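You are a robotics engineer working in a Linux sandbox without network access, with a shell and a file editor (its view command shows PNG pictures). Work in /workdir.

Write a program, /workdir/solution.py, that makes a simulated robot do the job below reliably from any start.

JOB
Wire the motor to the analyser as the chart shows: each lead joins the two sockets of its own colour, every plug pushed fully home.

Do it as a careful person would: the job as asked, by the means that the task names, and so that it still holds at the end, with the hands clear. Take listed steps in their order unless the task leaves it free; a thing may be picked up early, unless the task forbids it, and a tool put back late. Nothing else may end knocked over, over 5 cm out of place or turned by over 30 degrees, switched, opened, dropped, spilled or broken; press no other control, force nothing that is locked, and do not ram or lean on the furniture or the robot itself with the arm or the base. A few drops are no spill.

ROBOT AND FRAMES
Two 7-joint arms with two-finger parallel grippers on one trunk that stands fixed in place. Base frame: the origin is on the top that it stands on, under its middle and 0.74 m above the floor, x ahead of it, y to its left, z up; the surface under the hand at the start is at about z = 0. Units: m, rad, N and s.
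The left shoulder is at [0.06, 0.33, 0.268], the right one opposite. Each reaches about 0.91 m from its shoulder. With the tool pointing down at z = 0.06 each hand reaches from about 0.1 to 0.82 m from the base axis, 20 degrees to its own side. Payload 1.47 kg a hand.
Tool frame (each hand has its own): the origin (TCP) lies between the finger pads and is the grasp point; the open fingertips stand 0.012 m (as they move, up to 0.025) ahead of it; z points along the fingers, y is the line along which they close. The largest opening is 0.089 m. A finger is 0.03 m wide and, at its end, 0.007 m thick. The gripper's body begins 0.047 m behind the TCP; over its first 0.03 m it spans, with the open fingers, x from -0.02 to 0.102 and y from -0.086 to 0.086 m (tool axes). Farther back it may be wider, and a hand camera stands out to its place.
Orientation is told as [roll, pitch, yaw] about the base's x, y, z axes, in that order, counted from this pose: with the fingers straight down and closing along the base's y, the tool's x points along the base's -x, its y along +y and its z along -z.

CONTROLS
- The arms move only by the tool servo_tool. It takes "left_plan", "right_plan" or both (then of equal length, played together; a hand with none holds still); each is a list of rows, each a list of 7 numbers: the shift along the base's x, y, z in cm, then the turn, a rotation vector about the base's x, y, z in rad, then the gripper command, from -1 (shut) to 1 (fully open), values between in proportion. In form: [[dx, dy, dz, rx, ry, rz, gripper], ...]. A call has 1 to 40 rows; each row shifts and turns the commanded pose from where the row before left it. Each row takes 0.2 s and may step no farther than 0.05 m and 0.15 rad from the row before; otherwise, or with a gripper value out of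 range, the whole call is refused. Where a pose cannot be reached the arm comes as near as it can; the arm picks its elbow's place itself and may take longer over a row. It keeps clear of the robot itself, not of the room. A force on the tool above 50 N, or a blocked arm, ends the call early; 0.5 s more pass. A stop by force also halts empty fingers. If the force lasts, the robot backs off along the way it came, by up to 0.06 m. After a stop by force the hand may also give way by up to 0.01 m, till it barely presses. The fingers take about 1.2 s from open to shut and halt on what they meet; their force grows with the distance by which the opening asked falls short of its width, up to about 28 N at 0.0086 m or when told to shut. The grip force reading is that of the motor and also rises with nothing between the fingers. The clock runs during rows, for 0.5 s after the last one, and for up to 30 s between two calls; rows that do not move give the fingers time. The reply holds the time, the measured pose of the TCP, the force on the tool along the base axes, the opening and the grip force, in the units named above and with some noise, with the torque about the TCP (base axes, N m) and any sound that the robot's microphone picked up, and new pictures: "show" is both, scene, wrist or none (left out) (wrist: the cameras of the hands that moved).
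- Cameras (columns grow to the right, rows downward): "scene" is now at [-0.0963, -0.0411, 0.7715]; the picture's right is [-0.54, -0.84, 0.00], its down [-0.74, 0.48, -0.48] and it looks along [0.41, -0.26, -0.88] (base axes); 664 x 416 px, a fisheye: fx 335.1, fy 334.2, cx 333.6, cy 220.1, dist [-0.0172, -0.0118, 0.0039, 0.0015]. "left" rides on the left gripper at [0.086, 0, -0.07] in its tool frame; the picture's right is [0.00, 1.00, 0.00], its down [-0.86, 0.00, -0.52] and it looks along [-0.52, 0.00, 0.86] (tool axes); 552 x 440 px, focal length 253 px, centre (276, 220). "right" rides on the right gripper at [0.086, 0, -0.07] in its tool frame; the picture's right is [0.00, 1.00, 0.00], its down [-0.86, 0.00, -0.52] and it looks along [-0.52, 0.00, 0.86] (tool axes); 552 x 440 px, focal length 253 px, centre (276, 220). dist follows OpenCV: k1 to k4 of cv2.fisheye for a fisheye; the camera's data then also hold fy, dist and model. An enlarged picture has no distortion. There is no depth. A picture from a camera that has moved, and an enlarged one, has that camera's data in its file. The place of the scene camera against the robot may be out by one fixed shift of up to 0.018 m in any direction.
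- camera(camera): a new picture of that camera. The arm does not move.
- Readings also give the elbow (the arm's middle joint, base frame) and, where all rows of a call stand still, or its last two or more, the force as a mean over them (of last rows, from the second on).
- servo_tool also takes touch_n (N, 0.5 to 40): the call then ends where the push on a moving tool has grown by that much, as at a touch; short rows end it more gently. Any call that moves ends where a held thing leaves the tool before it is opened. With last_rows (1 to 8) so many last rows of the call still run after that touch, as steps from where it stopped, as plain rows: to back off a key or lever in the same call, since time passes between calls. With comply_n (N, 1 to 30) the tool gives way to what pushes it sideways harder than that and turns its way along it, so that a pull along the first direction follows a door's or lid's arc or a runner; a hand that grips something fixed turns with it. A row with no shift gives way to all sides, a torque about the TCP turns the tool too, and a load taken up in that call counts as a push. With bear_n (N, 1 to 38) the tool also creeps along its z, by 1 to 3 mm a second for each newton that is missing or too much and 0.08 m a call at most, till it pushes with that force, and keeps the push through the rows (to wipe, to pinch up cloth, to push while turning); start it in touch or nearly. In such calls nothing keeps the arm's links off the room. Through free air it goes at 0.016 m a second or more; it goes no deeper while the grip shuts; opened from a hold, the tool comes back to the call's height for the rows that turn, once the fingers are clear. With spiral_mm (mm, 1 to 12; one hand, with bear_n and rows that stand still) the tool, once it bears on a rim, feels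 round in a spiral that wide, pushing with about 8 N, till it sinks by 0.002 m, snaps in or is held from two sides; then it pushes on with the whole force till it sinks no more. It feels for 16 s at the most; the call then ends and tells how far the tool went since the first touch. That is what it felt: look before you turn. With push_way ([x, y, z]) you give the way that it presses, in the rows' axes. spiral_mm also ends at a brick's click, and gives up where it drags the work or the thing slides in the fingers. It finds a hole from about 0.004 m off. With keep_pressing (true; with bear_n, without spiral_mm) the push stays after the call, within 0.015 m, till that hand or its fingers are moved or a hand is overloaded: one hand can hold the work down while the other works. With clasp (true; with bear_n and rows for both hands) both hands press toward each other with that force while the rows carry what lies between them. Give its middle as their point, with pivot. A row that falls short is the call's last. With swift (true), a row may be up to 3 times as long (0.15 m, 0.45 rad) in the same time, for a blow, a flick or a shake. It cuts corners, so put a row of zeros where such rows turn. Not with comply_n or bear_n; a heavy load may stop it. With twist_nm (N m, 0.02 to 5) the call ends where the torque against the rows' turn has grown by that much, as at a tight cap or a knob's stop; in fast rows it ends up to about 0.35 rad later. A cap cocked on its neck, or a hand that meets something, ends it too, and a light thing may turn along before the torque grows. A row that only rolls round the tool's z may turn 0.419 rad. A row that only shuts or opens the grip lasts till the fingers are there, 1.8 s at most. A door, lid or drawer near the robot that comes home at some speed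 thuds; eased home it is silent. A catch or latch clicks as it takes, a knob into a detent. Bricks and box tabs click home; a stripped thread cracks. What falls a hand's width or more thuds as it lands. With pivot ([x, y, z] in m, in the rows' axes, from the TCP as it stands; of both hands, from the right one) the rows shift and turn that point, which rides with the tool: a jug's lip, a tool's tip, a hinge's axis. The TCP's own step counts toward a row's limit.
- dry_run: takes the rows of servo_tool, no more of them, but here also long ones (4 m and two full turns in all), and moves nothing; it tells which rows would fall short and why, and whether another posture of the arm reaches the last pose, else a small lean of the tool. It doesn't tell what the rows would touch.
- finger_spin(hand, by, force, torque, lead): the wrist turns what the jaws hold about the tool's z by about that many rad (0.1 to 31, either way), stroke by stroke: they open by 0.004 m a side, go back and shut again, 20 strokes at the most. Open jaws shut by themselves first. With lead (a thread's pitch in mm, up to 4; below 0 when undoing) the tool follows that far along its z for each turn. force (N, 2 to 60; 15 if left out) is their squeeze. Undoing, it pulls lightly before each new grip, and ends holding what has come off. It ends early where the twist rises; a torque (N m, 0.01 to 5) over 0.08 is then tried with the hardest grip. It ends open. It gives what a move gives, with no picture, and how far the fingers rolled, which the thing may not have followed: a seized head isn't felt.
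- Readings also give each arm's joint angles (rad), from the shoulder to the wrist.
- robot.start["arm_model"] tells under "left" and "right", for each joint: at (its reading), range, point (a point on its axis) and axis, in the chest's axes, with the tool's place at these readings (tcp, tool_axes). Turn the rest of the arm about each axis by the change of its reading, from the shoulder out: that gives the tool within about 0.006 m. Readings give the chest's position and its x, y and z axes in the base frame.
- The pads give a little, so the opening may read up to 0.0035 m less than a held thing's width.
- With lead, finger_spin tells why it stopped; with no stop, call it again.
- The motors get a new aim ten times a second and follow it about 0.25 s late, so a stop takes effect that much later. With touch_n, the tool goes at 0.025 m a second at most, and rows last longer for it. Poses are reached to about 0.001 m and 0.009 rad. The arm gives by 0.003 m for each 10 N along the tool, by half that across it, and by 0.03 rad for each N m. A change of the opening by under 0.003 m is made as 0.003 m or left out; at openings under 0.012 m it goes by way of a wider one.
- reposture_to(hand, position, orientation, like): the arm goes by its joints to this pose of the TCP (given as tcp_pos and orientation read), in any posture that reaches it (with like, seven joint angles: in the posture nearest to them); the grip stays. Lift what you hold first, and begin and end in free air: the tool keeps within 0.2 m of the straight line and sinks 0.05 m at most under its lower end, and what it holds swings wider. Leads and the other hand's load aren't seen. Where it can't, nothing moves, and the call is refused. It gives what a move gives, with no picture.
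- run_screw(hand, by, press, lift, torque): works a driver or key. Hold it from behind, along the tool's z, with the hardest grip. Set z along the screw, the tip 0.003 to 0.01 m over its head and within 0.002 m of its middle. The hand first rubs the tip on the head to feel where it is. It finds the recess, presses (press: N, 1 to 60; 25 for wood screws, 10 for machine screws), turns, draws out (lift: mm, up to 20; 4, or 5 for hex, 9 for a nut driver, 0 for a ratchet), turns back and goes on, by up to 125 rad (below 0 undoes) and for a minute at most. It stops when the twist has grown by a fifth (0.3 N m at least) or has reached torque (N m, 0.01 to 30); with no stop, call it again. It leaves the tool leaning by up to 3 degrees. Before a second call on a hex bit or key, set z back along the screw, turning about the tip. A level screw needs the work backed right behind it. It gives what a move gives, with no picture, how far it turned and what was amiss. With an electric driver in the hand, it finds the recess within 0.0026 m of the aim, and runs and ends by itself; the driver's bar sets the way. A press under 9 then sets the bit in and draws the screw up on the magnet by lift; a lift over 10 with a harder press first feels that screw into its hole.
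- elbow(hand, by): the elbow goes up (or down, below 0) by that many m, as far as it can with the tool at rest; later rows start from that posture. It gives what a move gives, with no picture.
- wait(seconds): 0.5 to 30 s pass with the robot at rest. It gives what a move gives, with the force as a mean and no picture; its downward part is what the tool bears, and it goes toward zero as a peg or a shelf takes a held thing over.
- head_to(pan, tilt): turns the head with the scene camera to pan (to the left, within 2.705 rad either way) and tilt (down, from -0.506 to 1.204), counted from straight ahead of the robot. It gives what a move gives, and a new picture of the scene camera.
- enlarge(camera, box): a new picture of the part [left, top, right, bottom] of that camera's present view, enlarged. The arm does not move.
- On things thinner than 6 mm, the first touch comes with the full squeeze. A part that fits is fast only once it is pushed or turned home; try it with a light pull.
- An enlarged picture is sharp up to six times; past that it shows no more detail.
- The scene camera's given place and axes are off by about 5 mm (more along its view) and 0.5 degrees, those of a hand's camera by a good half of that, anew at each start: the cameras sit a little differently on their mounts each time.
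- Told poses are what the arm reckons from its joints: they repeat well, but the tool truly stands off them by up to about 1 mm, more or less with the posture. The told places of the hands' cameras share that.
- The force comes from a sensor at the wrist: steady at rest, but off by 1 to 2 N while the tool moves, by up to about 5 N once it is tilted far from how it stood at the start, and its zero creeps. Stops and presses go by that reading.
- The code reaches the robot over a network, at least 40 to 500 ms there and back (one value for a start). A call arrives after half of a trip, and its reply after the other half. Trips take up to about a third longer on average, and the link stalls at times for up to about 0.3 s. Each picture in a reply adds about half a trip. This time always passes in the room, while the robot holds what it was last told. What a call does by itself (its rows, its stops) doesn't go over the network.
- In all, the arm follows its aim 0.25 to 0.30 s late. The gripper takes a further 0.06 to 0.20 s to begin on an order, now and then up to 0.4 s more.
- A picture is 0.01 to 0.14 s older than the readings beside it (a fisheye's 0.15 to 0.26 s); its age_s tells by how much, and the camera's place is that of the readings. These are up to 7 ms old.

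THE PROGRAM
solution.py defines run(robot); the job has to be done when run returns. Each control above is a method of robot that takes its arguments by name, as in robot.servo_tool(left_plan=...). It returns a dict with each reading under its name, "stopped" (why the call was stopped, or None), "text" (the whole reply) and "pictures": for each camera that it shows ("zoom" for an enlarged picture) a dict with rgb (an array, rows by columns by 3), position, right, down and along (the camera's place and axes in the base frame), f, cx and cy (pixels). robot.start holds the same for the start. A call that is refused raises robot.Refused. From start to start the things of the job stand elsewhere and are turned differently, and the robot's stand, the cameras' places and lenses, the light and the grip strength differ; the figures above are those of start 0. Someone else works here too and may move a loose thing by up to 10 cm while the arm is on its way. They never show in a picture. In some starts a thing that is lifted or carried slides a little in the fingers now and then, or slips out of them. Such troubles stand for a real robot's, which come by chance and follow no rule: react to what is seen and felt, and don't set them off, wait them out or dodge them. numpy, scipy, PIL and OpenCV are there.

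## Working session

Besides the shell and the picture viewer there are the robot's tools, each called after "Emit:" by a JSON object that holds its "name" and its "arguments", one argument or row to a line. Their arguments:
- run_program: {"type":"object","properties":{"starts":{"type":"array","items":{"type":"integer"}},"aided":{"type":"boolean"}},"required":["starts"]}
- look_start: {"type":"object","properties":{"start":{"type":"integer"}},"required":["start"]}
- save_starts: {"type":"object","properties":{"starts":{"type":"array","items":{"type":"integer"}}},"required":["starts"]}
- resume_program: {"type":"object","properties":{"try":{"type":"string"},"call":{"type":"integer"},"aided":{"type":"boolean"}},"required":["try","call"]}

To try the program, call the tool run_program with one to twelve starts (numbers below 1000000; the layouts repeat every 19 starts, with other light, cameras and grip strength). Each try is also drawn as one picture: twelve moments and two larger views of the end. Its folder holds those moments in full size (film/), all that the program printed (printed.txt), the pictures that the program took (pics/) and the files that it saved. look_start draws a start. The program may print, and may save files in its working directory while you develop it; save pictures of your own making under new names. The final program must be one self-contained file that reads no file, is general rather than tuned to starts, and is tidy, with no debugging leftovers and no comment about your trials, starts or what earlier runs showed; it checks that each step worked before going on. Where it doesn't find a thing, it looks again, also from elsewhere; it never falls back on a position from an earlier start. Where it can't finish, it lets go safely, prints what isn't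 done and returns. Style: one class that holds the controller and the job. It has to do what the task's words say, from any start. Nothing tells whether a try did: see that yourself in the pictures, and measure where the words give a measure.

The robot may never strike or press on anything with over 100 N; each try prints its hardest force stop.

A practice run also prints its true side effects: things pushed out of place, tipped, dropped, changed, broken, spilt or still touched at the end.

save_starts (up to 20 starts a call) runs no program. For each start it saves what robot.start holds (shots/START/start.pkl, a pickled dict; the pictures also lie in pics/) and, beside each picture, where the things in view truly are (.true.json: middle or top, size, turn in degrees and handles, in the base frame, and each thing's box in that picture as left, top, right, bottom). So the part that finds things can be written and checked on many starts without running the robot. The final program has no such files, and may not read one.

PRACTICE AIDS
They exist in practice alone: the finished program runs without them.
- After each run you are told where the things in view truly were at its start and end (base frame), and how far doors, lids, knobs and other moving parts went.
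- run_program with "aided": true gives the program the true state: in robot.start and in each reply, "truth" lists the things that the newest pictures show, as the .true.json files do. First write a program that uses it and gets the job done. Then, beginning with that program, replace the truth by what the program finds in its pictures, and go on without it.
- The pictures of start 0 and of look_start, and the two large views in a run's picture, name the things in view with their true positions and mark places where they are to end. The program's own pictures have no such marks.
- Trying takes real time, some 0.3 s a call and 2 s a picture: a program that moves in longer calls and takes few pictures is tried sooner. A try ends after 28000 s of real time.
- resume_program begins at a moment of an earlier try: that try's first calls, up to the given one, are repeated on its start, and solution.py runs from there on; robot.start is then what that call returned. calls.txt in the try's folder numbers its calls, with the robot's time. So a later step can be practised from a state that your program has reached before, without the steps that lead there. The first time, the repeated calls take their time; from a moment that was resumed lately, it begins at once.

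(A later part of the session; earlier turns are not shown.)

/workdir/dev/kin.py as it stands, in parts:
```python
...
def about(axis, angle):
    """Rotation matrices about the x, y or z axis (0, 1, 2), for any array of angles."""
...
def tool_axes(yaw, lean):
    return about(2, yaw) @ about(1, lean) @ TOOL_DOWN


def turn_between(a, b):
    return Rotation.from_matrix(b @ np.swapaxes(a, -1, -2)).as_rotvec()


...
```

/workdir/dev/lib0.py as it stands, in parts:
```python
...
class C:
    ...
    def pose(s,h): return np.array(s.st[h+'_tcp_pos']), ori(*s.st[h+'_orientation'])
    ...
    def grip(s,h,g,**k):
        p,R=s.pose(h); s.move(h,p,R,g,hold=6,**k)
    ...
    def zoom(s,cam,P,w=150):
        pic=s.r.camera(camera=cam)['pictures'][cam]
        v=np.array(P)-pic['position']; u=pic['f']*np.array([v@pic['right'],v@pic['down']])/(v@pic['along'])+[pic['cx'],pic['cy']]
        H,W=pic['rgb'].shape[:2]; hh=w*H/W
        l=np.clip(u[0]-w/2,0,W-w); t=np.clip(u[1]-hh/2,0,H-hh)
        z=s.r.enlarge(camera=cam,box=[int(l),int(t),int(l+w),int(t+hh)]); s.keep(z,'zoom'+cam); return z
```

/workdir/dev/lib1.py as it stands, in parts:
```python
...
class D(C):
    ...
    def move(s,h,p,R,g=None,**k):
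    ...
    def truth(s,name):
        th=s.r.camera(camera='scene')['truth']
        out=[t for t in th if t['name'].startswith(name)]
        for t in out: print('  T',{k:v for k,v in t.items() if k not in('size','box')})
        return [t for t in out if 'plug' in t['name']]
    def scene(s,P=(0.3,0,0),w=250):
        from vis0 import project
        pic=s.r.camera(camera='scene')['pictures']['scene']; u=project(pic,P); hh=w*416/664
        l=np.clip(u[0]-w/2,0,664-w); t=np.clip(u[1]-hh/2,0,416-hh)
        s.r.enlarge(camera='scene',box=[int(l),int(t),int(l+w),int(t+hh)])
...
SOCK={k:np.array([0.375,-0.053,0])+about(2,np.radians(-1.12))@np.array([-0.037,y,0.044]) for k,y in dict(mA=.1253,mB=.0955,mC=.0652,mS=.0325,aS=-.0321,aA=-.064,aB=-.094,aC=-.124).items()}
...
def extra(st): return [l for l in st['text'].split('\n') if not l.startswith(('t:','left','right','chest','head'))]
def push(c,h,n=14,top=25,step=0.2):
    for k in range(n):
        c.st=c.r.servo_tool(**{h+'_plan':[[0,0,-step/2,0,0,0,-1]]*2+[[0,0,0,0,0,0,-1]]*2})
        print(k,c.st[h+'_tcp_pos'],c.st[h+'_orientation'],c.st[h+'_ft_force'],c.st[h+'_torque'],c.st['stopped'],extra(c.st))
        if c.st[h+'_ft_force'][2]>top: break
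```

```bash
cd /workdir; cat dev/lib0.py dev/lib1.py dev/vis0.py mont.py solution.py
```

```text
import numpy as np, time, os, sys, pickle
from scipy.spatial.transform import Rotation as Rot
R0=np.diag([-1.,1,-1])
def ori(r=0,p=0,y=0): return Rot.from_euler('xyz',[r,p,y]).as_matrix()@R0
class C:
    def __init__(s,robot):
        s.r=robot; s.st=robot.start; s.g={'left':1,'right':1}; s.log=[]
    def pose(s,h): return np.array(s.st[h+'_tcp_pos']), ori(*s.st[h+'_orientation'])
    def keep(s,d,tag):
        s.log.append((tag,d)); 
    def save(s): pickle.dump(s.log,open('log.pkl','wb'))
    def move(s,h,p,R,g=None,step=0.04,hold=1,**k):
        p0,Ra=s.pose(h)
        if g is not None: s.g[h]=g
        d=np.array(p)-p0; w=Rot.from_matrix(R@Ra.T).as_rotvec()
        n=int(max(1,np.ceil(np.linalg.norm(d)/step),np.ceil(np.linalg.norm(w)/0.13)))
        rows=[[*(d*100/n),*(w/n),s.g[h]]]*n+[[0]*6+[s.g[h]]]*hold
        t=time.time()
        s.st=s.r.servo_tool(**{h+'_plan':[[float(x) for x in r] for r in rows]},**k)
        s.keep(s.st,h)
        print(h,np.round(p,4),'->',s.st[h+'_tcp_pos'],s.st[h+'_orientation'],'F',s.st[h+'_ft_force'],'w',s.st[h+'_width'],s.st[h+'_grip_force'],s.st['stopped'],s.st['t'],'q',s.st[h+'_joint angles'],'%.1f'%(time.time()-t))
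        ex=[l for l in s.st['text'].split('\n') if not l.startswith(('t:','left_','right_','chest','head'))]
        ex=[l for l in ex if "joints allow" not in l]
        if ex: print('   ',ex)
    def grip(s,h,g,**k):
        p,R=s.pose(h); s.move(h,p,R,g,hold=6,**k)
    def look(s,h,c,R,**k):
        s.move(h,np.array(c)-R@np.array([0.086,0,-0.07]),R,show='wrist',**k)
    def aim(s,h,t,R,d,**k):
        s.look(h,np.array(t)-R@np.array([-0.517,0,0.856])*d,R,**k)
    def zoom(s,cam,P,w=150):
        pic=s.r.camera(camera=cam)['pictures'][cam]
        v=np.array(P)-pic['position']; u=pic['f']*np.array([v@pic['right'],v@pic['down']])/(v@pic['along'])+[pic['cx'],pic['cy']]
        H,W=pic['rgb'].shape[:2]; hh=w*H/W
        l=np.clip(u[0]-w/2,0,W-w); t=np.clip(u[1]-hh/2,0,H-hh)
        z=s.r.enlarge(camera=cam,box=[int(l),int(t),int(l+w),int(t+hh)]); s.keep(z,'zoom'+cam); return z
from lib0 import *
from kin import *
np.set_printoptions(precision=4,suppress=True,linewidth=170)
class D(C):
    def __init__(s,robot):
        super().__init__(robot); s.k=Kin(pickle.load(open('/workdir/shots/0/start.pkl','rb')))
        for h in HANDS: s.g[h]=s.st[h+'_width']/0.0888*2-1 if s.st[h+'_grip_force']<5 else -1
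        s.g={h:float(np.clip(v,-1,1)) for h,v in s.g.items()}
    def move(s,h,p,R,g=None,**k):
        q=np.array(s.st[h+'_joint angles']); p0,Ra=s.pose(h); w=turn_between(Ra,R)
        for t in np.linspace(0,1,30):
            q=s.k.follow(h,q,p0+(np.array(p)-p0)*t,Rot.from_rotvec(w*t).as_matrix()@Ra)
            b=s.k.balls(h,q)
            assert (b[:,1]+RADII).max()<0.52,('wall',q)
            assert (q>s.k.limits[h][:,0]).all() and (q<s.k.limits[h][:,1]).all(),('limit',q)
        super().move(h,p,R,g,**k)
        assert not (s.st['stopped'] and 'blocked' in s.st['stopped'])
    def repost(s,h,p,R,like):
        Q=s.k.postures(h,np.array(p),R,0.02); q=Q[np.abs(Q-like).sum(1).argmin()]
        s.st=s.r.reposture_to(hand=h,position=[float(x) for x in p],orientation=[float(x) for x in Rot.from_matrix(R@R0).as_euler('xyz')],like=[float(x) for x in q])
        print('repost',q,s.st[h+'_joint angles'],s.st['t'],s.st['stopped'])
    def truth(s,name):
        th=s.r.camera(camera='scene')['truth']
        out=[t for t in th if t['name'].startswith(name)]
        for t in out: print('  T',{k:v for k,v in t.items() if k not in('size','box')})
        return [t for t in out if 'plug' in t['name']]
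    def scene(s,P=(0.3,0,0),w=250):
        from vis0 import project
        pic=s.r.camera(camera='scene')['pictures']['scene']; u=project(pic,P); hh=w*416/664
        l=np.clip(u[0]-w/2,0,664-w); t=np.clip(u[1]-hh/2,0,416-hh)
        s.r.enlarge(camera='scene',box=[int(l),int(t),int(l+w),int(t+hh)])
def grasp(centre,yaw,al,front=0.010):
    "yaw: tool yaw; pin points along -(cos,sin)"
    R=tool_axes(yaw,al); d=-np.array([np.cos(yaw),np.sin(yaw),0])
    sh=np.array([centre[0],centre[1],0.0065])+d*front
    c=sh-d*(0.0012+0.004+0.022*np.cos(al)); c[2]=0.005
    p=c-R@np.array([-0.011,0,0.021])
    return p,R,R.T@(sh-p)
SOCK={k:np.array([0.375,-0.053,0])+about(2,np.radians(-1.12))@np.array([-0.037,y,0.044]) for k,y in dict(mA=.1253,mB=.0955,mC=.0652,mS=.0325,aS=-.0321,aA=-.064,aB=-.094,aC=-.124).items()}
def grasp2(t,al,front,fit=0.0):
    "from truth; al: angle between plug and finger normal"
    y=np.radians(t['yaw']); tl=np.radians(t['tilt'])
    best=None
    ax=np.array([np.sin(y)*np.sin(tl),-np.cos(y)*np.sin(tl),np.cos(tl)])
    return ax
def extra(st): return [l for l in st['text'].split('\n') if not l.startswith(('t:','left','right','chest','head'))]
def push(c,h,n=14,top=25,step=0.2):
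    for k in range(n):
        c.st=c.r.servo_tool(**{h+'_plan':[[0,0,-step/2,0,0,0,-1]]*2+[[0,0,0,0,0,0,-1]]*2})
        print(k,c.st[h+'_tcp_pos'],c.st[h+'_orientation'],c.st[h+'_ft_force'],c.st[h+'_torque'],c.st['stopped'],extra(c.st))
        if c.st[h+'_ft_force'][2]>top: break
import numpy as np, cv2, pickle, json
def project(pic,P):
    P=np.asarray(P,float); v=P-np.asarray(pic['position'])
    x,y,z=v@np.asarray(pic['right']),v@np.asarray(pic['down']),v@np.asarray(pic['along'])
    if pic.get('model')=='fisheye':
        r=np.hypot(x,y); th=np.arctan2(r,z); k=pic['dist']
        td=th*(1+k[0]*th**2+k[1]*th**4+k[2]*th**6+k[3]*th**8); s=td/np.maximum(r,1e-9)
        return np.stack([pic['f']*x*s+pic['cx'],pic['fy']*y*s+pic['cy']],-1)
    z=np.where(z>1e-3,z,np.nan)
    return np.stack([pic['f']*x/z+pic['cx'],pic.get('fy',pic['f'])*y/z+pic['cy']],-1)
def ortho(pic,x0,x1,y0,y1,res,z=0):
    X,Y=np.meshgrid(np.arange(x1,x0,-res),np.arange(y1,y0,-res),indexing='ij')
    uv=np.nan_to_num(project(pic,np.stack([X,Y,np.full_like(X,z)],-1)),nan=-10).astype(np.float32)-0.5
    return cv2.remap(pic['rgb'],uv[...,0],uv[...,1],cv2.INTER_LINEAR)
def loadpic(f):
    p=json.load(open(f[:-4]+'.json')); p={k:(np.array(v) if isinstance(v,list) else v) for k,v in p.items()}
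    p['rgb']=cv2.imread(f)[...,::-1].copy(); return p
import sys, cv2, numpy as np, glob, os
def mont(files, out, cols=2, scale=1.0):
    ims=[]
    for f in files:
        im=cv2.imread(f) if isinstance(f,str) else f
        if scale!=1: im=cv2.resize(im,None,fx=scale,fy=scale,interpolation=cv2.INTER_AREA if scale<1 else cv2.INTER_CUBIC)
        if isinstance(f,str): cv2.putText(im,os.path.basename(f)[:-4],(3,14),0,0.5,(255,0,255),1)
        ims.append(im)
    h=max(i.shape[0] for i in ims); w=max(i.shape[1] for i in ims)
    rows=(len(ims)+cols-1)//cols
    M=np.zeros((rows*h,cols*w,3),np.uint8)
    for k,i in enumerate(ims): M[k//cols*h:k//cols*h+i.shape[0],k%cols*w:k%cols*w+i.shape[1]]=i
    cv2.imwrite(out,M)
if __name__=='__main__':
    # mont.py run cols scale n1 n2 ...
    run=glob.glob(f'runs/{sys.argv[1]}*')[0]
    fs=[]
    for n in sys.argv[4:]:
        if '-' in n:
            a,b=n.split('-')
            for k in range(int(a),int(b)+1): fs+=sorted(glob.glob(f'{run}/pics/{k:03d}_*.png'))
        else: fs+=sorted(glob.glob(f'{run}/pics/{int(n):03d}_*.png'))
    mont(fs,'tmp/m.png',int(sys.argv[2]),float(sys.argv[3]))
import sys; sys.path.insert(0,'/workdir/dev')
from lib1 import *
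def run(robot):
    c=D(robot); h='right'; al=np.radians(55); c.st=robot.wait(seconds=0.5)
    c.move('left',[0.36,0.25,0.28],tool_axes(np.pi,-0.3))
    c.move(h,[0.3,-0.2,0.2],tool_axes(0,0.3))
    p,R,sh=grasp([0.153,-0.196],np.radians(12),al,0.0125); p[2]+=0.0015

    c.repost(h,p+[0,0,0.12],R,[0.018,0.1,0.486,2.555,0.147,1.5,-2.9])
    c.move(h,p+[0,0,0.02],R,g=-0.2,hold=4,show='wrist')
    c.move(h,p,R,step=0.004,show='wrist')
    c.grip(h,-1)
    c.move(h,p+[0,0,0.08],R,step=0.02,show='both')
    c.zoom(h,p+[0,0,0.08]+R@sh,120)
    c.truth('sensor')
    R2=tool_axes(-np.pi-0.02,al-np.pi/2); p2=SOCK['aS']-R2@sh+[0.002,0,0]
    c.move(h,(p+p2)/2+[0,0,0.10],tool_axes(-np.pi/2,0.2),show='both')
    c.move(h,p2+[0,0,0.06],R2,show='both')
    c.truth('sensor')
    c.move(h,p2+[0,0,0.013],R2,step=0.02,show='both')
    c.zoom(h,SOCK['aS']+[0,0,0.01],92)
    c.scene(SOCK['aS'],110)
    c.move(h,p2+[0,0,0.003],R2,step=0.0005,touch_n=2.5)
    c.zoom(h,SOCK['aS']+[0,0,0.01],92)
    c.truth('sensor')
```

```bash
cd /workdir; cat runs/009_start19/printed.txt | cut -c1-400; ls runs/009_start19 runs/009_start19/pics; tail -30 runs/009_start19/calls.txt | cut -c1-200; cat tmp/ba.py
```

```text
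left [0.36 0.25 0.28] -> [0.3595, 0.2504, 0.2795] [-0.002, -0.295, -3.14] F [0.2, 0.1, 0.2] w 0.0194 0.0 None 101.0 q [-0.211, -0.349, 0.365, 2.185, 0.154, 1.58, 0.094] 0.4
right [ 0.3 -0.2  0.2] -> [0.2995, -0.2002, 0.1998] [-0.002, 0.302, -0.005] F [-0.2, 0.0, 0.2] w 0.0889 0.0 None 102.8 q [1.391, -0.674, -0.866, 2.491, -0.305, 1.388, -2.332] 0.4
repost [-0.0164 -0.0833  0.5405  2.5177  0.281   1.6384 -2.9743] [0.047, -0.079, 0.478, 2.517, 0.278, 1.639, -2.965] 105.2 None
right [ 0.1689 -0.1926  0.0476] -> [0.1692, -0.1926, 0.0478] [0.002, 0.956, 0.21] F [-0.2, -0.2, -0.5] w 0.036 0.0 None 107.2 q [0.065, 0.243, 0.463, 2.559, 0.195, 1.286, -2.929] 0.9
right [ 0.1689 -0.1926  0.0276] -> [0.1685, -0.1926, 0.0271] [0.002, 0.958, 0.21] F [-0.2, -0.1, -0.7] w 0.036 0.1 None 109.3 q [0.031, 0.325, 0.489, 2.555, 0.157, 1.215, -2.904] 0.7
right [ 0.1685 -0.1926  0.0271] -> [0.1686, -0.1924, 0.0271] [0.002, 0.957, 0.218] F [-0.2, -0.3, -0.8] w 0.0169 27.8 None 112.0 q [0.035, 0.326, 0.49, 2.552, 0.152, 1.216, -2.904] 0.7
right [ 0.1689 -0.1926  0.1076] -> [0.1691, -0.1925, 0.1077] [0.005, 0.961, 0.21] F [-0.5, 0.1, -0.9] w 0.0169 27.5 None 113.8 q [0.0, 0.042, 0.531, 2.545, 0.253, 1.496, -2.957] 2.0
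  T {'name': 'sensor lead', 'centre': [0.242, -0.227, 0.027], 'corners': [[0.165, -0.231, 0.006], [0.297, -0.264, 0.003], [0.307, -0.238, 0.005], [0.173, -0.191, 0.087]], 'top_z': 0.087}
  T {'name': 'sensor plug', 'centre': [0.153, -0.196, 0.087], 'yaw': 102.0, 'tilt': 90, 'foot_top_z': [0.08, 0.093]}
  T {'name': 'sensor plug', 'centre': [0.145, -0.237, 0.006], 'yaw': 106.0, 'tilt': 90, 'foot_top_z': [0.0, 0.012]}
right [ 0.2639 -0.1387  0.1501] -> [0.2635, -0.1386, 0.1497] [-0.002, 0.2, -1.573] F [0.2, 0.5, 1.2] w 0.0173 27.4 None 118.2 q [-0.075, -0.885, 0.721, 2.85, 0.827, 1.1, -1.531] 3.5
right [ 0.3589 -0.0848  0.1327] -> [0.3582, -0.0852, 0.1323] [-0.004, -0.611, 3.126] F [-0.1, 0.1, -0.2] w 0.0173 28.1 None 121.9 q [-1.576, -0.632, 1.904, 1.969, 0.714, 1.669, 0.026] 3.8
  T {'name': 'sensor lead', 'centre': [0.228, -0.124, 0.117], 'corners': [[0.153, -0.182, 0.013], [0.153, -0.182, 0.013], [0.337, -0.085, 0.136], [0.334, -0.083, 0.155]], 'top_z': 0.168}
  T {'name': 'sensor plug', 'centre': [0.337, -0.084, 0.116], 'yaw': -91.0, 'tilt': 1, 'foot_top_z': [0.094, 0.138]}
  T {'name': 'sensor plug', 'centre': [0.141, -0.198, 0.01], 'yaw': 52.0, 'tilt': 82, 'foot_top_z': [-0.001, 0.022]}
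right [ 0.3589 -0.0848  0.0857] -> [0.3594, -0.0849, 0.0862] [0.007, -0.612, 3.112] F [0.0, 0.2, 0.2] w 0.0173 28.5 None 123.6 q [-1.632, -0.721, 1.984, 1.988, 0.787, 1.604, -0.017] 2.1
right [ 0.3589 -0.0848  0.0757] -> [0.3595, -0.0848, 0.0811] [-0.003, -0.613, 3.126] F [-0.5, 0.5, 0.6] w 0.0173 28.0 stopped in row 15 (right hand): the force on the tool changed by as much as was asked; the commanded pose now lies on the row's line, as far along as the tool got 127.9 q [-1.641, -0.73, 1.995, 1.99, 0.796, 1.597, -0.035] 2.9
    ["stopped in row 15 (right hand): the force on the tool changed by as much as was asked; the commanded pose now lies on the row's line, as far along as the tool got"]
  T {'name': 'sensor lead', 'centre': [0.239, -0.069, 0.078], 'corners': [[0.194, -0.024, 0.083], [0.182, -0.148, 0.013], [0.339, -0.085, 0.085], [0.33, -0.079, 0.11]], 'top_z': 0.118}
  T {'name': 'sensor plug', 'centre': [0.338, -0.084, 0.064], 'yaw': -91.0, 'tilt': 1, 'foot_top_z': [0.043, 0.086]}
  T {'name': 'sensor plug', 'centre': [0.166, -0.161, 0.009], 'yaw': -50.0, 'tilt': 77, 'foot_top_z': [-0.002, 0.019]}
runs/009_start19:
calls.txt
film
film.png
pics
printed.txt
solution.py

runs/009_start19/pics:
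119_zoom.json
119_zoom.png
125_right.json
125_right.png
126_right.json
126_right.png
129_right.json
129_right.png
129_scene.json
129_scene.png
130_right.json
130_right.png
131_zoom.json
131_zoom.png
132_scene.json
132_scene.png
133_right.json
133_right.png
133_scene.json
133_scene.png
134_right.json
134_right.png
134_scene.json
134_scene.png
135_scene.json
135_scene.png
136_right.json
136_right.png
136_scene.json
136_scene.png
137_right.json
137_right.png
138_zoom.json
138_zoom.png
139_scene.json
139_scene.png
140_zoom.json
140_zoom.png
142_right.json
142_right.png
143_zoom.json
143_zoom.png
144_scene.json
144_scene.png
94 95.8 s camera
95 95.9 s camera
96 96.1 s enlarge
97 97.9 s servo_tool
98 98.1 s camera
99 98.3 s camera
100 98.4 s enlarge
101 99.6 s wait
102 101.0 s servo_tool
103 102.8 s servo_tool
104 105.2 s reposture_to
105 107.2 s servo_tool
106 109.3 s servo_tool
107 112.0 s servo_tool
108 113.8 s servo_tool
109 114.0 s camera
110 114.1 s enlarge
111 114.3 s camera
112 118.2 s servo_tool
113 121.9 s servo_tool
114 122.1 s camera
115 123.6 s servo_tool
116 123.8 s camera
117 123.9 s enlarge
118 124.1 s camera
119 124.2 s enlarge
120 127.9 s servo_tool
121 128.0 s camera
122 128.1 s enlarge
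123 128.3 s camera
import sys; sys.path.insert(0,'dev')
from vis0 import *
from scipy.optimize import least_squares
from scipy.spatial.transform import Rotation as Rot
import glob
np.set_printoptions(precision=4,suppress=True,linewidth=150)
ys=[0.125,0.095,0.065,0.033,-0.031,-0.063,-0.093,-0.123]
G=np.array([[0.335+0.017*y,-0.053+y,0.04] for y in ys]+[[0.405,-0.187,0.04],[0.385,-0.187,0.04]])
kind='byokkbyokk'
obs=[];pics=[]
for f in sorted(glob.glob('runs/00[23]_start0/pics/*_left.png')+glob.glob('runs/00[23]_start0/pics/*_right.png')):
    if '/000_' in f: continue
    p=loadpic(f); h=0 if 'left' in f else 1
    for k,g in enumerate(G):
        r=0.0002;w=0.02
        uv=project(p,g)
        if not(20<uv[0]<530 and 20<uv[1]<400): continue
        im=ortho(p,g[0]-w,g[0]+w,g[1]-w,g[1]+w,r,z=0.04).astype(float)
        white=np.percentile(im.reshape(-1,3),80,axis=0); n=im/white
        d=1-n.min(2); m=(d>0.4).astype(np.uint8)
        cs,_=cv2.findContours(m,cv2.RETR_EXTERNAL,cv2.CHAIN_APPROX_NONE)
        for c in cs:
            a=cv2.contourArea(c)*r*r*1e6
            want=85 if k>7 else 330 if kind[k]=='k' else 270
            M=cv2.moments(c)
            if abs(a/want-1)<0.22:
                cx,cy=M['m10']/M['m00'],M['m01']/M['m00']
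                if np.hypot(cx-100,cy-100)*r>0.009: continue
                if cv2.contourArea(cv2.convexHull(c))>1.04*cv2.contourArea(c): continue
                P=np.array([g[0]+w-cy*r,g[1]+w-cx*r,0.04]); obs.append((len(pics),h,k,project(p,P),a))
    pics.append(p)
print(len(obs),[np.median([o[4] for o in obs if o[2]==k]) for k in range(10)])
def cam(p,e):
    A=np.array([p['right'],p['down'],p['along']]).T; B=A@Rot.from_rotvec(e[3:]).as_matrix()
    return dict(p,position=p['position']+A@e[:3],right=B[:,0],down=B[:,1],along=B[:,2])
def res(x):
    e=x[:12].reshape(2,6); P=x[12:].reshape(-1,3); cc={}
    out=[]
    for i,h,k,uv,a in obs:
        if i not in cc: cc[i]=cam(pics[i],e[h])
        out+=list(project(cc[i],P[k])-uv)
    return np.r_[out,(e/[.01,.01,.01,.02,.02,.02]).ravel()*0.3]
s=least_squares(res,np.r_[np.zeros(12),G.ravel()],loss='soft_l1',f_scale=0.5)
print(s.x[:12].reshape(2,6)); P=s.x[12:].reshape(-1,3); print(P); print(np.std(res(s.x)))
d=P[0]-P[7]; yaw=np.arctan2(-d[0],d[1]); print(np.degrees(yaw)); c=np.array([0.375,-0.053,0])
print((P-c)@Rot.from_rotvec([0,0,yaw]).as_matrix())
```

View /workdir/start0/pics/000_scene.png

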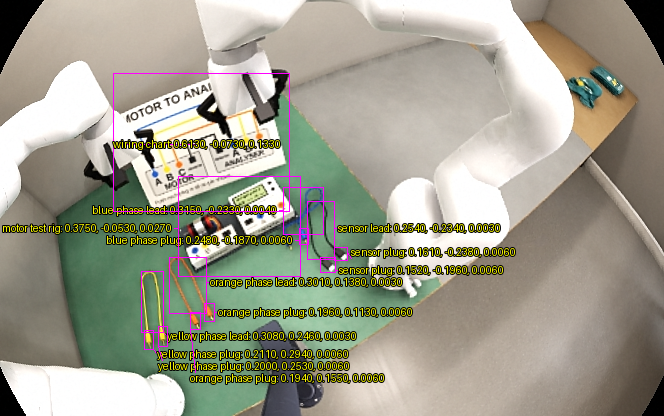

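```bash
cd /workdir; python3 mont.py 009 3 1.0 125 126 131 137 138 140 142 143 144
```

```text
(no output)
```

View /workdir/tmp/m.png

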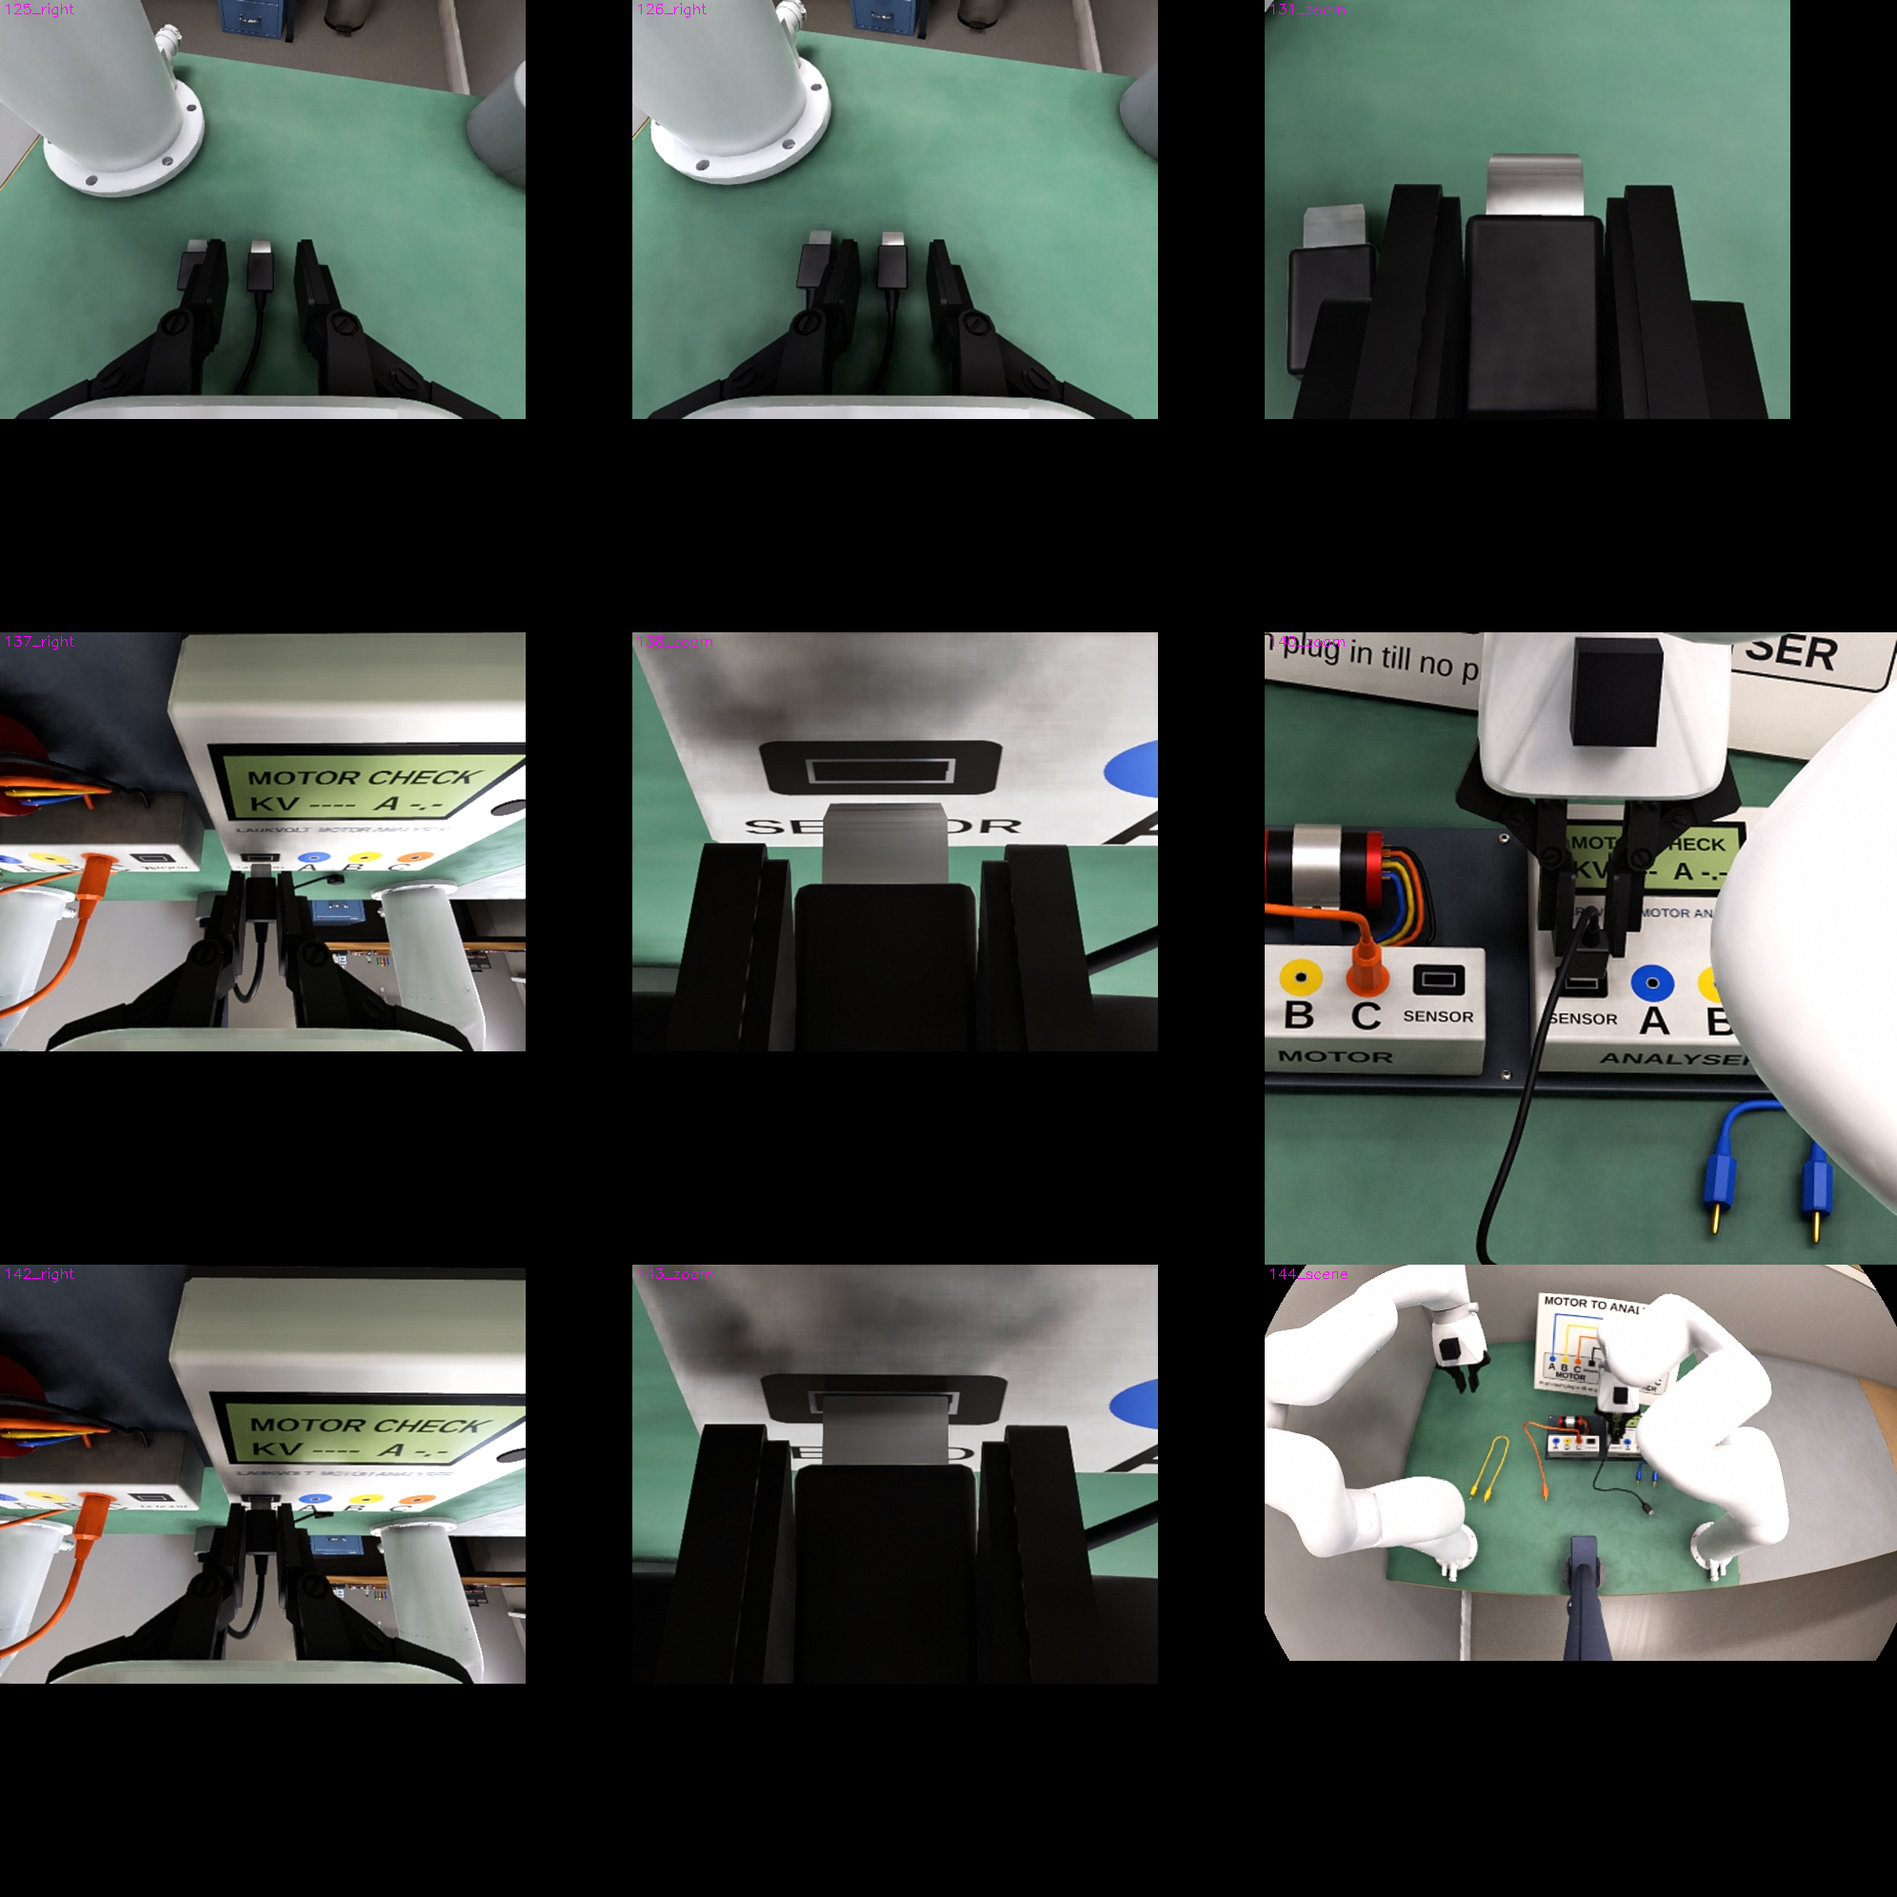

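```bash
cd /workdir; cat > solution.py <<'E'
import sys; sys.path.insert(0,'/workdir/dev')
from lib1 import *
def run(robot):
    c=D(robot); h='right'; al=np.radians(55); c.st=robot.wait(seconds=0.5)
    R2=tool_axes(-np.pi-0.02,al-np.pi/2); p=np.array([0.3589,-0.0848,0.0811])
    def probe(dx,dy,R=R2,pp=p):
        c.st=robot.servo_tool(right_plan=[[0,0,0.25,0,0,0,-1]]*2)
        p0,Ra=c.pose(h)
        q=pp+[dx/1000,dy/1000,0.004]
        c.st=robot.servo_tool(right_plan=[[*map(float,(q-p0)*100),*map(float,turn_between(Ra,R)),-1],[0,0,0,0,0,0,-1]])
        c.st=robot.servo_tool(right_plan=[[0,0,-0.05,0,0,0,-1]]*20,touch_n=4)
        print(dx,dy,c.st['right_tcp_pos'],c.st['right_ft_force'],c.st['right_torque'],bool(c.st['stopped']),[l for l in extra(c.st) if 'heard' in l])
    for dx in (-4,-3,-2,-1,0,1,2): probe(dx,0.5)
    for dy in (-1.5,-0.5,1.5,2.5): probe(-1.5,dy)
    probe(-1.5,0.5)
    push(c,h,n=10,top=28,step=0.15)
    c.zoom(h,SOCK['aS']+[0,0,0.01],92)
    c.truth('sensor')
E
```

```text
(no output)
```

Emit:
{"name": "resume_program", "arguments": {
  "try": "009_start19",
  "call": 123,
  "aided": true
}}

```text
start 19: the program ran to its end; ended at 203 s after 50 calls; force stops 0; side effects: sensor lead is still touched; picture: runs/010_start19/film.png
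truly, at the start (base frame, m): blue phase lead middle [0.315, -0.232, 0.004]; blue phase plug middle [0.255, -0.146, 0.006], turned 81.0 degrees; blue phase plug middle [0.248, -0.187, 0.006], turned 81.0 degrees; yellow phase lead middle [0.308, 0.246, 0.003]; yellow phase plug middle [0.211, 0.294, 0.006], turned 75.0 degrees; yellow phase plug middle [0.2, 0.253, 0.006], turned 75.0 degrees; orange phase lead middle [0.301, 0.138, 0.003]; orange phase plug middle [0.194, 0.155, 0.006], turned 92.0 degrees; orange phase plug middle [0.196, 0.113, 0.006], turned 92.0 degrees; sensor lead middle [0.254, -0.234, 0.003]; sensor plug middle [0.153, -0.196, 0.006], turned 102.0 degrees; sensor plug middle [0.161, -0.237, 0.006], turned 102.0 degrees; motor test rig middle [0.375, -0.053, 0.027], turned -91.0 degrees; wiring chart middle [0.613, -0.073, 0.133], turned -101.0 degrees
truly, at the end (base frame, m): blue phase lead middle [0.319, -0.23, 0.005]; blue phase plug middle [0.255, -0.146, 0.006], turned 80.0 degrees; blue phase plug middle [0.251, -0.189, 0.007], turned 84.0 degrees; yellow phase lead middle [0.308, 0.246, 0.003]; yellow phase plug middle [0.211, 0.294, 0.006], turned 75.0 degrees; yellow phase plug middle [0.2, 0.253, 0.006], turned 75.0 degrees; orange phase lead middle [0.315, 0.095, 0.091]; orange phase plug middle [0.34, 0.012, 0.055], turned -90.0 degrees; orange phase plug middle [0.209, 0.098, 0.009], turned -103.0 degrees; sensor lead middle [0.262, -0.054, 0.066]; sensor plug middle [0.343, -0.084, 0.062], turned -91.0 degrees; sensor plug middle [0.187, -0.146, 0.006], turned -52.0 degrees; motor test rig middle [0.375, -0.053, 0.027], turned -91.0 degrees; wiring chart middle [0.613, -0.073, 0.133], turned -101.0 degrees
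-4 0.5 [0.3548, -0.0841, 0.0821] [-0.4, 0.2, 1.0] [-0.02, -0.03, 0.01] True []
-3 0.5 [0.3561, -0.0842, 0.0823] [-0.2, 0.0, 0.8] [-0.03, -0.01, 0.02] True []
-2 0.5 [0.3574, -0.0844, 0.0824] [-0.3, 0.4, 0.5] [-0.03, 0.02, 0.03] True []
-1 0.5 [0.3586, -0.0838, 0.0818] [2.3, 0.3, 0.7] [-0.03, -0.09, 0.03] True []
0 0.5 [0.3587, -0.0842, 0.0806] [-0.6, 0.6, 1.2] [-0.05, 0.02, 0.04] True []
1 0.5 [0.3599, -0.0843, 0.0806] [-0.7, 0.2, 0.7] [-0.04, 0.05, 0.03] True []
2 0.5 [0.3605, -0.0843, 0.0809] [-1.2, 0.4, 1.1] [-0.02, -0.03, 0.02] True []
-1.5 -1.5 [0.3583, -0.0865, 0.0822] [-0.3, 0.1, 0.7] [-0.01, -0.02, 0.02] True []
-1.5 -0.5 [0.3577, -0.0849, 0.0822] [-0.2, 0.5, 0.7] [-0.03, 0.05, 0.02] True []
-1.5 1.5 [0.3575, -0.0837, 0.082] [-0.4, 0.4, 0.8] [-0.05, -0.01, 0.04] True []
-1.5 2.5 [0.3573, -0.0825, 0.0822] [-0.3, 0.0, 1.0] [0.01, 0.01, -0.01] True []
-1.5 0.5 [0.3577, -0.0842, 0.0819] [-0.3, 0.2, 0.5] [-0.01, 0.04, 0.01] True []
0 [0.3578, -0.0843, 0.0818] [0.004, -0.614, 3.12] [-0.7, -0.3, 2.9] [0.01, 0.08, 0.01] None []
1 [0.3581, -0.0842, 0.0817] [0.002, -0.62, 3.12] [-1.8, -0.8, 7.8] [-0.02, 0.28, 0.03] None []
2 [0.3582, -0.0842, 0.0816] [0.002, -0.623, 3.121] [-2.8, -0.8, 10.7] [-0.06, 0.35, 0.04] None []
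3 [0.3586, -0.0841, 0.0817] [0.002, -0.625, 3.121] [-2.5, -1.1, 15.7] [-0.06, 0.47, 0.04] None []
4 [0.359, -0.0842, 0.0815] [-0.002, -0.627, 3.122] [-2.8, -1.3, 20.2] [-0.03, 0.57, 0.05] None []
5 [0.3605, -0.0841, 0.081] [-0.002, -0.625, 3.122] [-1.5, -1.2, 21.0] [-0.02, 0.52, 0.06] None []
6 [0.3615, -0.0841, 0.0804] [-0.004, -0.623, 3.122] [0.4, -1.1, 22.9] [-0.03, 0.54, 0.05] None []
7 [0.3625, -0.0843, 0.0796] [-0.004, -0.622, 3.122] [2.3, -1.3, 24.3] [-0.02, 0.5, 0.04] None []
8 [0.3637, -0.0843, 0.0786] [-0.004, -0.62, 3.122] [4.3, -0.9, 24.9] [-0.03, 0.47, 0.05] None []
9 [0.3647, -0.0845, 0.0757] [-0.003, -0.611, 3.121] [6.1, -0.2, 20.9] [-0.06, 0.32, 0.04] None []
  T {'name': 'sensor lead', 'centre': [0.262, -0.054, 0.066], 'corners': [[0.224, -0.003, 0.061], [0.203, -0.134, 0.006], [0.348, -0.083, 0.091], [0.238, -0.003, 0.083]], 'top_z': 0.114}
  T {'name': 'sensor plug', 'centre': [0.343, -0.084, 0.062], 'yaw': -91.0, 'tilt': 12, 'foot_top_z': [0.04, 0.084]}
  T {'name': 'sensor plug', 'centre': [0.187, -0.146, 0.006], 'yaw': -52.0, 'tilt': 90, 'foot_top_z': [0.0, 0.012]}
```

```bash
cd /workdir; cat > solution.py <<'E'
import sys; sys.path.insert(0,'/workdir/dev')
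from lib1 import *
def run(robot):
    c=D(robot); h='right'; al=np.radians(55); c.st=robot.wait(seconds=0.5)
    R2=tool_axes(-np.pi-0.02,al-np.pi/2); p=np.array([0.3589,-0.0848,0.0811])
    def probe(dx,dy,R=R2,pp=p):
        c.st=robot.servo_tool(right_plan=[[0,0,0.25,0,0,0,-1]]*2)
        p0,Ra=c.pose(h)
        q=pp+[dx/1000,dy/1000,0.004]
        c.st=robot.servo_tool(right_plan=[[*map(float,(q-p0)*100),*map(float,turn_between(Ra,R)),-1],[0,0,0,0,0,0,-1]])
        c.st=robot.servo_tool(right_plan=[[0,0,-0.05,0,0,0,-1]]*20,touch_n=4)
        print(dx,dy,c.st['right_tcp_pos'],c.st['right_ft_force'],c.st['right_torque'],bool(c.st['stopped']),[l for l in extra(c.st) if 'heard' in l])
    for dx in (3,4,5): probe(dx,0.5)
    for dy in (-2,-1,0,1,2,3): probe(1.2,dy)
    for dyaw in (0.1,0.2):
        R=about(2,dyaw)@R2; s=SOCK['aS']*[1,1,0]
        probe(1.2,0.5,R,about(2,dyaw)@(p-s)+s)
    probe(1.2,0.5)
    push(c,h,n=12,top=26,step=0.15)
    c.zoom(h,SOCK['aS']+[0,0,0.01],92)
    c.truth('sensor')
    c.grip(h,-0.45)
    p,R=c.pose(h)
    c.move(h,p-R[:,2]*0.06,R,show='both')
    c.move(h,p-R[:,2]*0.06+[0,-0.1,0.1],R,show='both')
    c.scene(SOCK['aS'],110)
    c.truth('sensor')
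E
```

```text
(no output)
```

Emit:
{"name": "resume_program", "arguments": {
  "try": "009_start19",
  "call": 123,
  "aided": true
}}

```text
start 19: the program crashed; ended at 185 s after 36 calls; force stops 0; side effects: sensor lead is still touched; picture: runs/011_start19/film.png
truly, at the start (base frame, m): blue phase lead middle [0.315, -0.232, 0.004]; blue phase plug middle [0.255, -0.146, 0.006], turned 81.0 degrees; blue phase plug middle [0.248, -0.187, 0.006], turned 81.0 degrees; yellow phase lead middle [0.308, 0.246, 0.003]; yellow phase plug middle [0.211, 0.294, 0.006], turned 75.0 degrees; yellow phase plug middle [0.2, 0.253, 0.006], turned 75.0 degrees; orange phase lead middle [0.301, 0.138, 0.003]; orange phase plug middle [0.194, 0.155, 0.006], turned 92.0 degrees; orange phase plug middle [0.196, 0.113, 0.006], turned 92.0 degrees; sensor lead middle [0.254, -0.234, 0.003]; sensor plug middle [0.153, -0.196, 0.006], turned 102.0 degrees; sensor plug middle [0.161, -0.237, 0.006], turned 102.0 degrees; motor test rig middle [0.375, -0.053, 0.027], turned -91.0 degrees; wiring chart middle [0.613, -0.073, 0.133], turned -101.0 degrees
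truly, at the end (base frame, m): blue phase plug middle [0.255, -0.146, 0.006], turned 80.0 degrees; yellow phase lead middle [0.308, 0.246, 0.003]; yellow phase plug middle [0.211, 0.294, 0.006], turned 75.0 degrees; yellow phase plug middle [0.2, 0.253, 0.006], turned 75.0 degrees; orange phase lead middle [0.315, 0.095, 0.091]; orange phase plug middle [0.34, 0.012, 0.055], turned -90.0 degrees; orange phase plug middle [0.209, 0.098, 0.009], turned -103.0 degrees; sensor lead middle [0.238, -0.07, 0.084]; sensor plug middle [0.339, -0.084, 0.069], turned -80.0 degrees; sensor plug middle [0.168, -0.159, 0.009], turned -50.0 degrees; motor test rig middle [0.375, -0.053, 0.027], turned -91.0 degrees; wiring chart middle [0.613, -0.073, 0.133], turned -101.0 degrees
3 0.5 [0.3617, -0.0843, 0.0817] [-0.6, 0.2, 0.5] [-0.03, 0.02, 0.02] True []
4 0.5 [0.3632, -0.0842, 0.0823] [-0.3, 0.2, 0.6] [-0.03, 0.01, 0.03] True []
5 0.5 [0.3643, -0.0839, 0.0823] [-0.5, 0.2, 0.9] [0.0, 0.01, 0.02] True []
1.2 -2 [0.3595, -0.0868, 0.0824] [-0.1, 0.1, 0.8] [-0.01, 0.02, 0.02] True []
1.2 -1 [0.3598, -0.0854, 0.0818] [-1.1, 0.3, 1.0] [-0.02, 0.01, 0.02] True []
1.2 0 [0.3599, -0.0847, 0.0804] [-0.7, 0.6, 1.2] [-0.03, 0.02, 0.03] True []
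1.2 1 [0.3597, -0.0838, 0.0815] [-0.6, 0.1, 0.9] [0.0, -0.02, 0.03] True []
1.2 2 [0.3606, -0.0822, 0.0822] [-0.5, 0.0, 0.7] [-0.02, 0.0, 0.03] True []
1.2 3 [0.3607, -0.0824, 0.082] [-0.5, 0.0, 0.7] [-0.05, -0.03, 0.02] True []
1.2 0.5 [0.3599, -0.0815, 0.0806] [-0.4, 0.0, 0.5] [-0.01, 0.08, 0.01] True []
1.2 0.5 [0.3596, -0.0799, 0.0807] [-0.6, 0.2, 0.4] [-0.04, 0.04, 0.03] True []
Traceback (most recent call last):
  File "solution.py", line 18, in run
    probe(1.2,0.5)
    ~~~~~^^^^^^^^^
  File "solution.py", line 10, in probe
    c.st=robot.servo_tool(right_plan=[[*map(float,(q-p0)*100),*map(float,turn_between(Ra,R)),-1],[0,0,0,0,0,0,-1]])
         ~~~~~~~~~~~~~~~~^^^^^^^^^^^^^^^^^^^^^^^^^^^^^^^^^^^^^^^^^^^^^^^^^^^^^^^^^^^^^^^^^^^^^^^^^^^^^^^^^^^^^^^^^^
Refused: row 1 steps farther than a row can; nothing moved
```

```bash
cd /workdir; cat > solution.py <<'E'
import sys; sys.path.insert(0,'/workdir/dev')
from lib1 import *
def run(robot):
    c=D(robot); h='right'; al=np.radians(55); c.st=robot.wait(seconds=0.5)
    R2=tool_axes(-np.pi-0.02,al-np.pi/2); p=np.array([0.3589,-0.0848,0.0811])
    def probe(dx,dy,R=R2,pp=p):
        c.st=robot.servo_tool(right_plan=[[0,0,0.25,0,0,0,-1]]*2)
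        p0,Ra=c.pose(h)
        q=pp+[dx/1000,dy/1000,0.004]
        c.st=robot.servo_tool(right_plan=[[*map(float,(q-p0)*100),*map(float,turn_between(Ra,R)),-1],[0,0,0,0,0,0,-1]])
        c.st=robot.servo_tool(right_plan=[[0,0,-0.05,0,0,0,-1]]*20,touch_n=4)
        print(dx,dy,c.st['right_tcp_pos'],c.st['right_ft_force'],c.st['right_torque'],bool(c.st['stopped']),[l for l in extra(c.st) if 'heard' in l])
    probe(-0.8,2)
    c.st=robot.servo_tool(right_plan=[[0,0,0,0,0,0,-1]]*10,bear_n=14,spiral_mm=4,push_way=[0,0,-1])
    print(c.st['text'])
    c.truth('sensor')
    push(c,h,n=12,top=26,step=0.15)
    c.zoom(h,SOCK['aS']+[0,0,0.01],92)
    c.truth('sensor')
    c.grip(h,-0.45)
    p,R=c.pose(h)
    c.move(h,p-R[:,2]*0.06,R,show='both')
    c.move(h,p-R[:,2]*0.06+[0,-0.1,0.1],R,show='both')
    c.scene(SOCK['aS'],110)
    c.truth('sensor')
E
```

```text
(no output)
```

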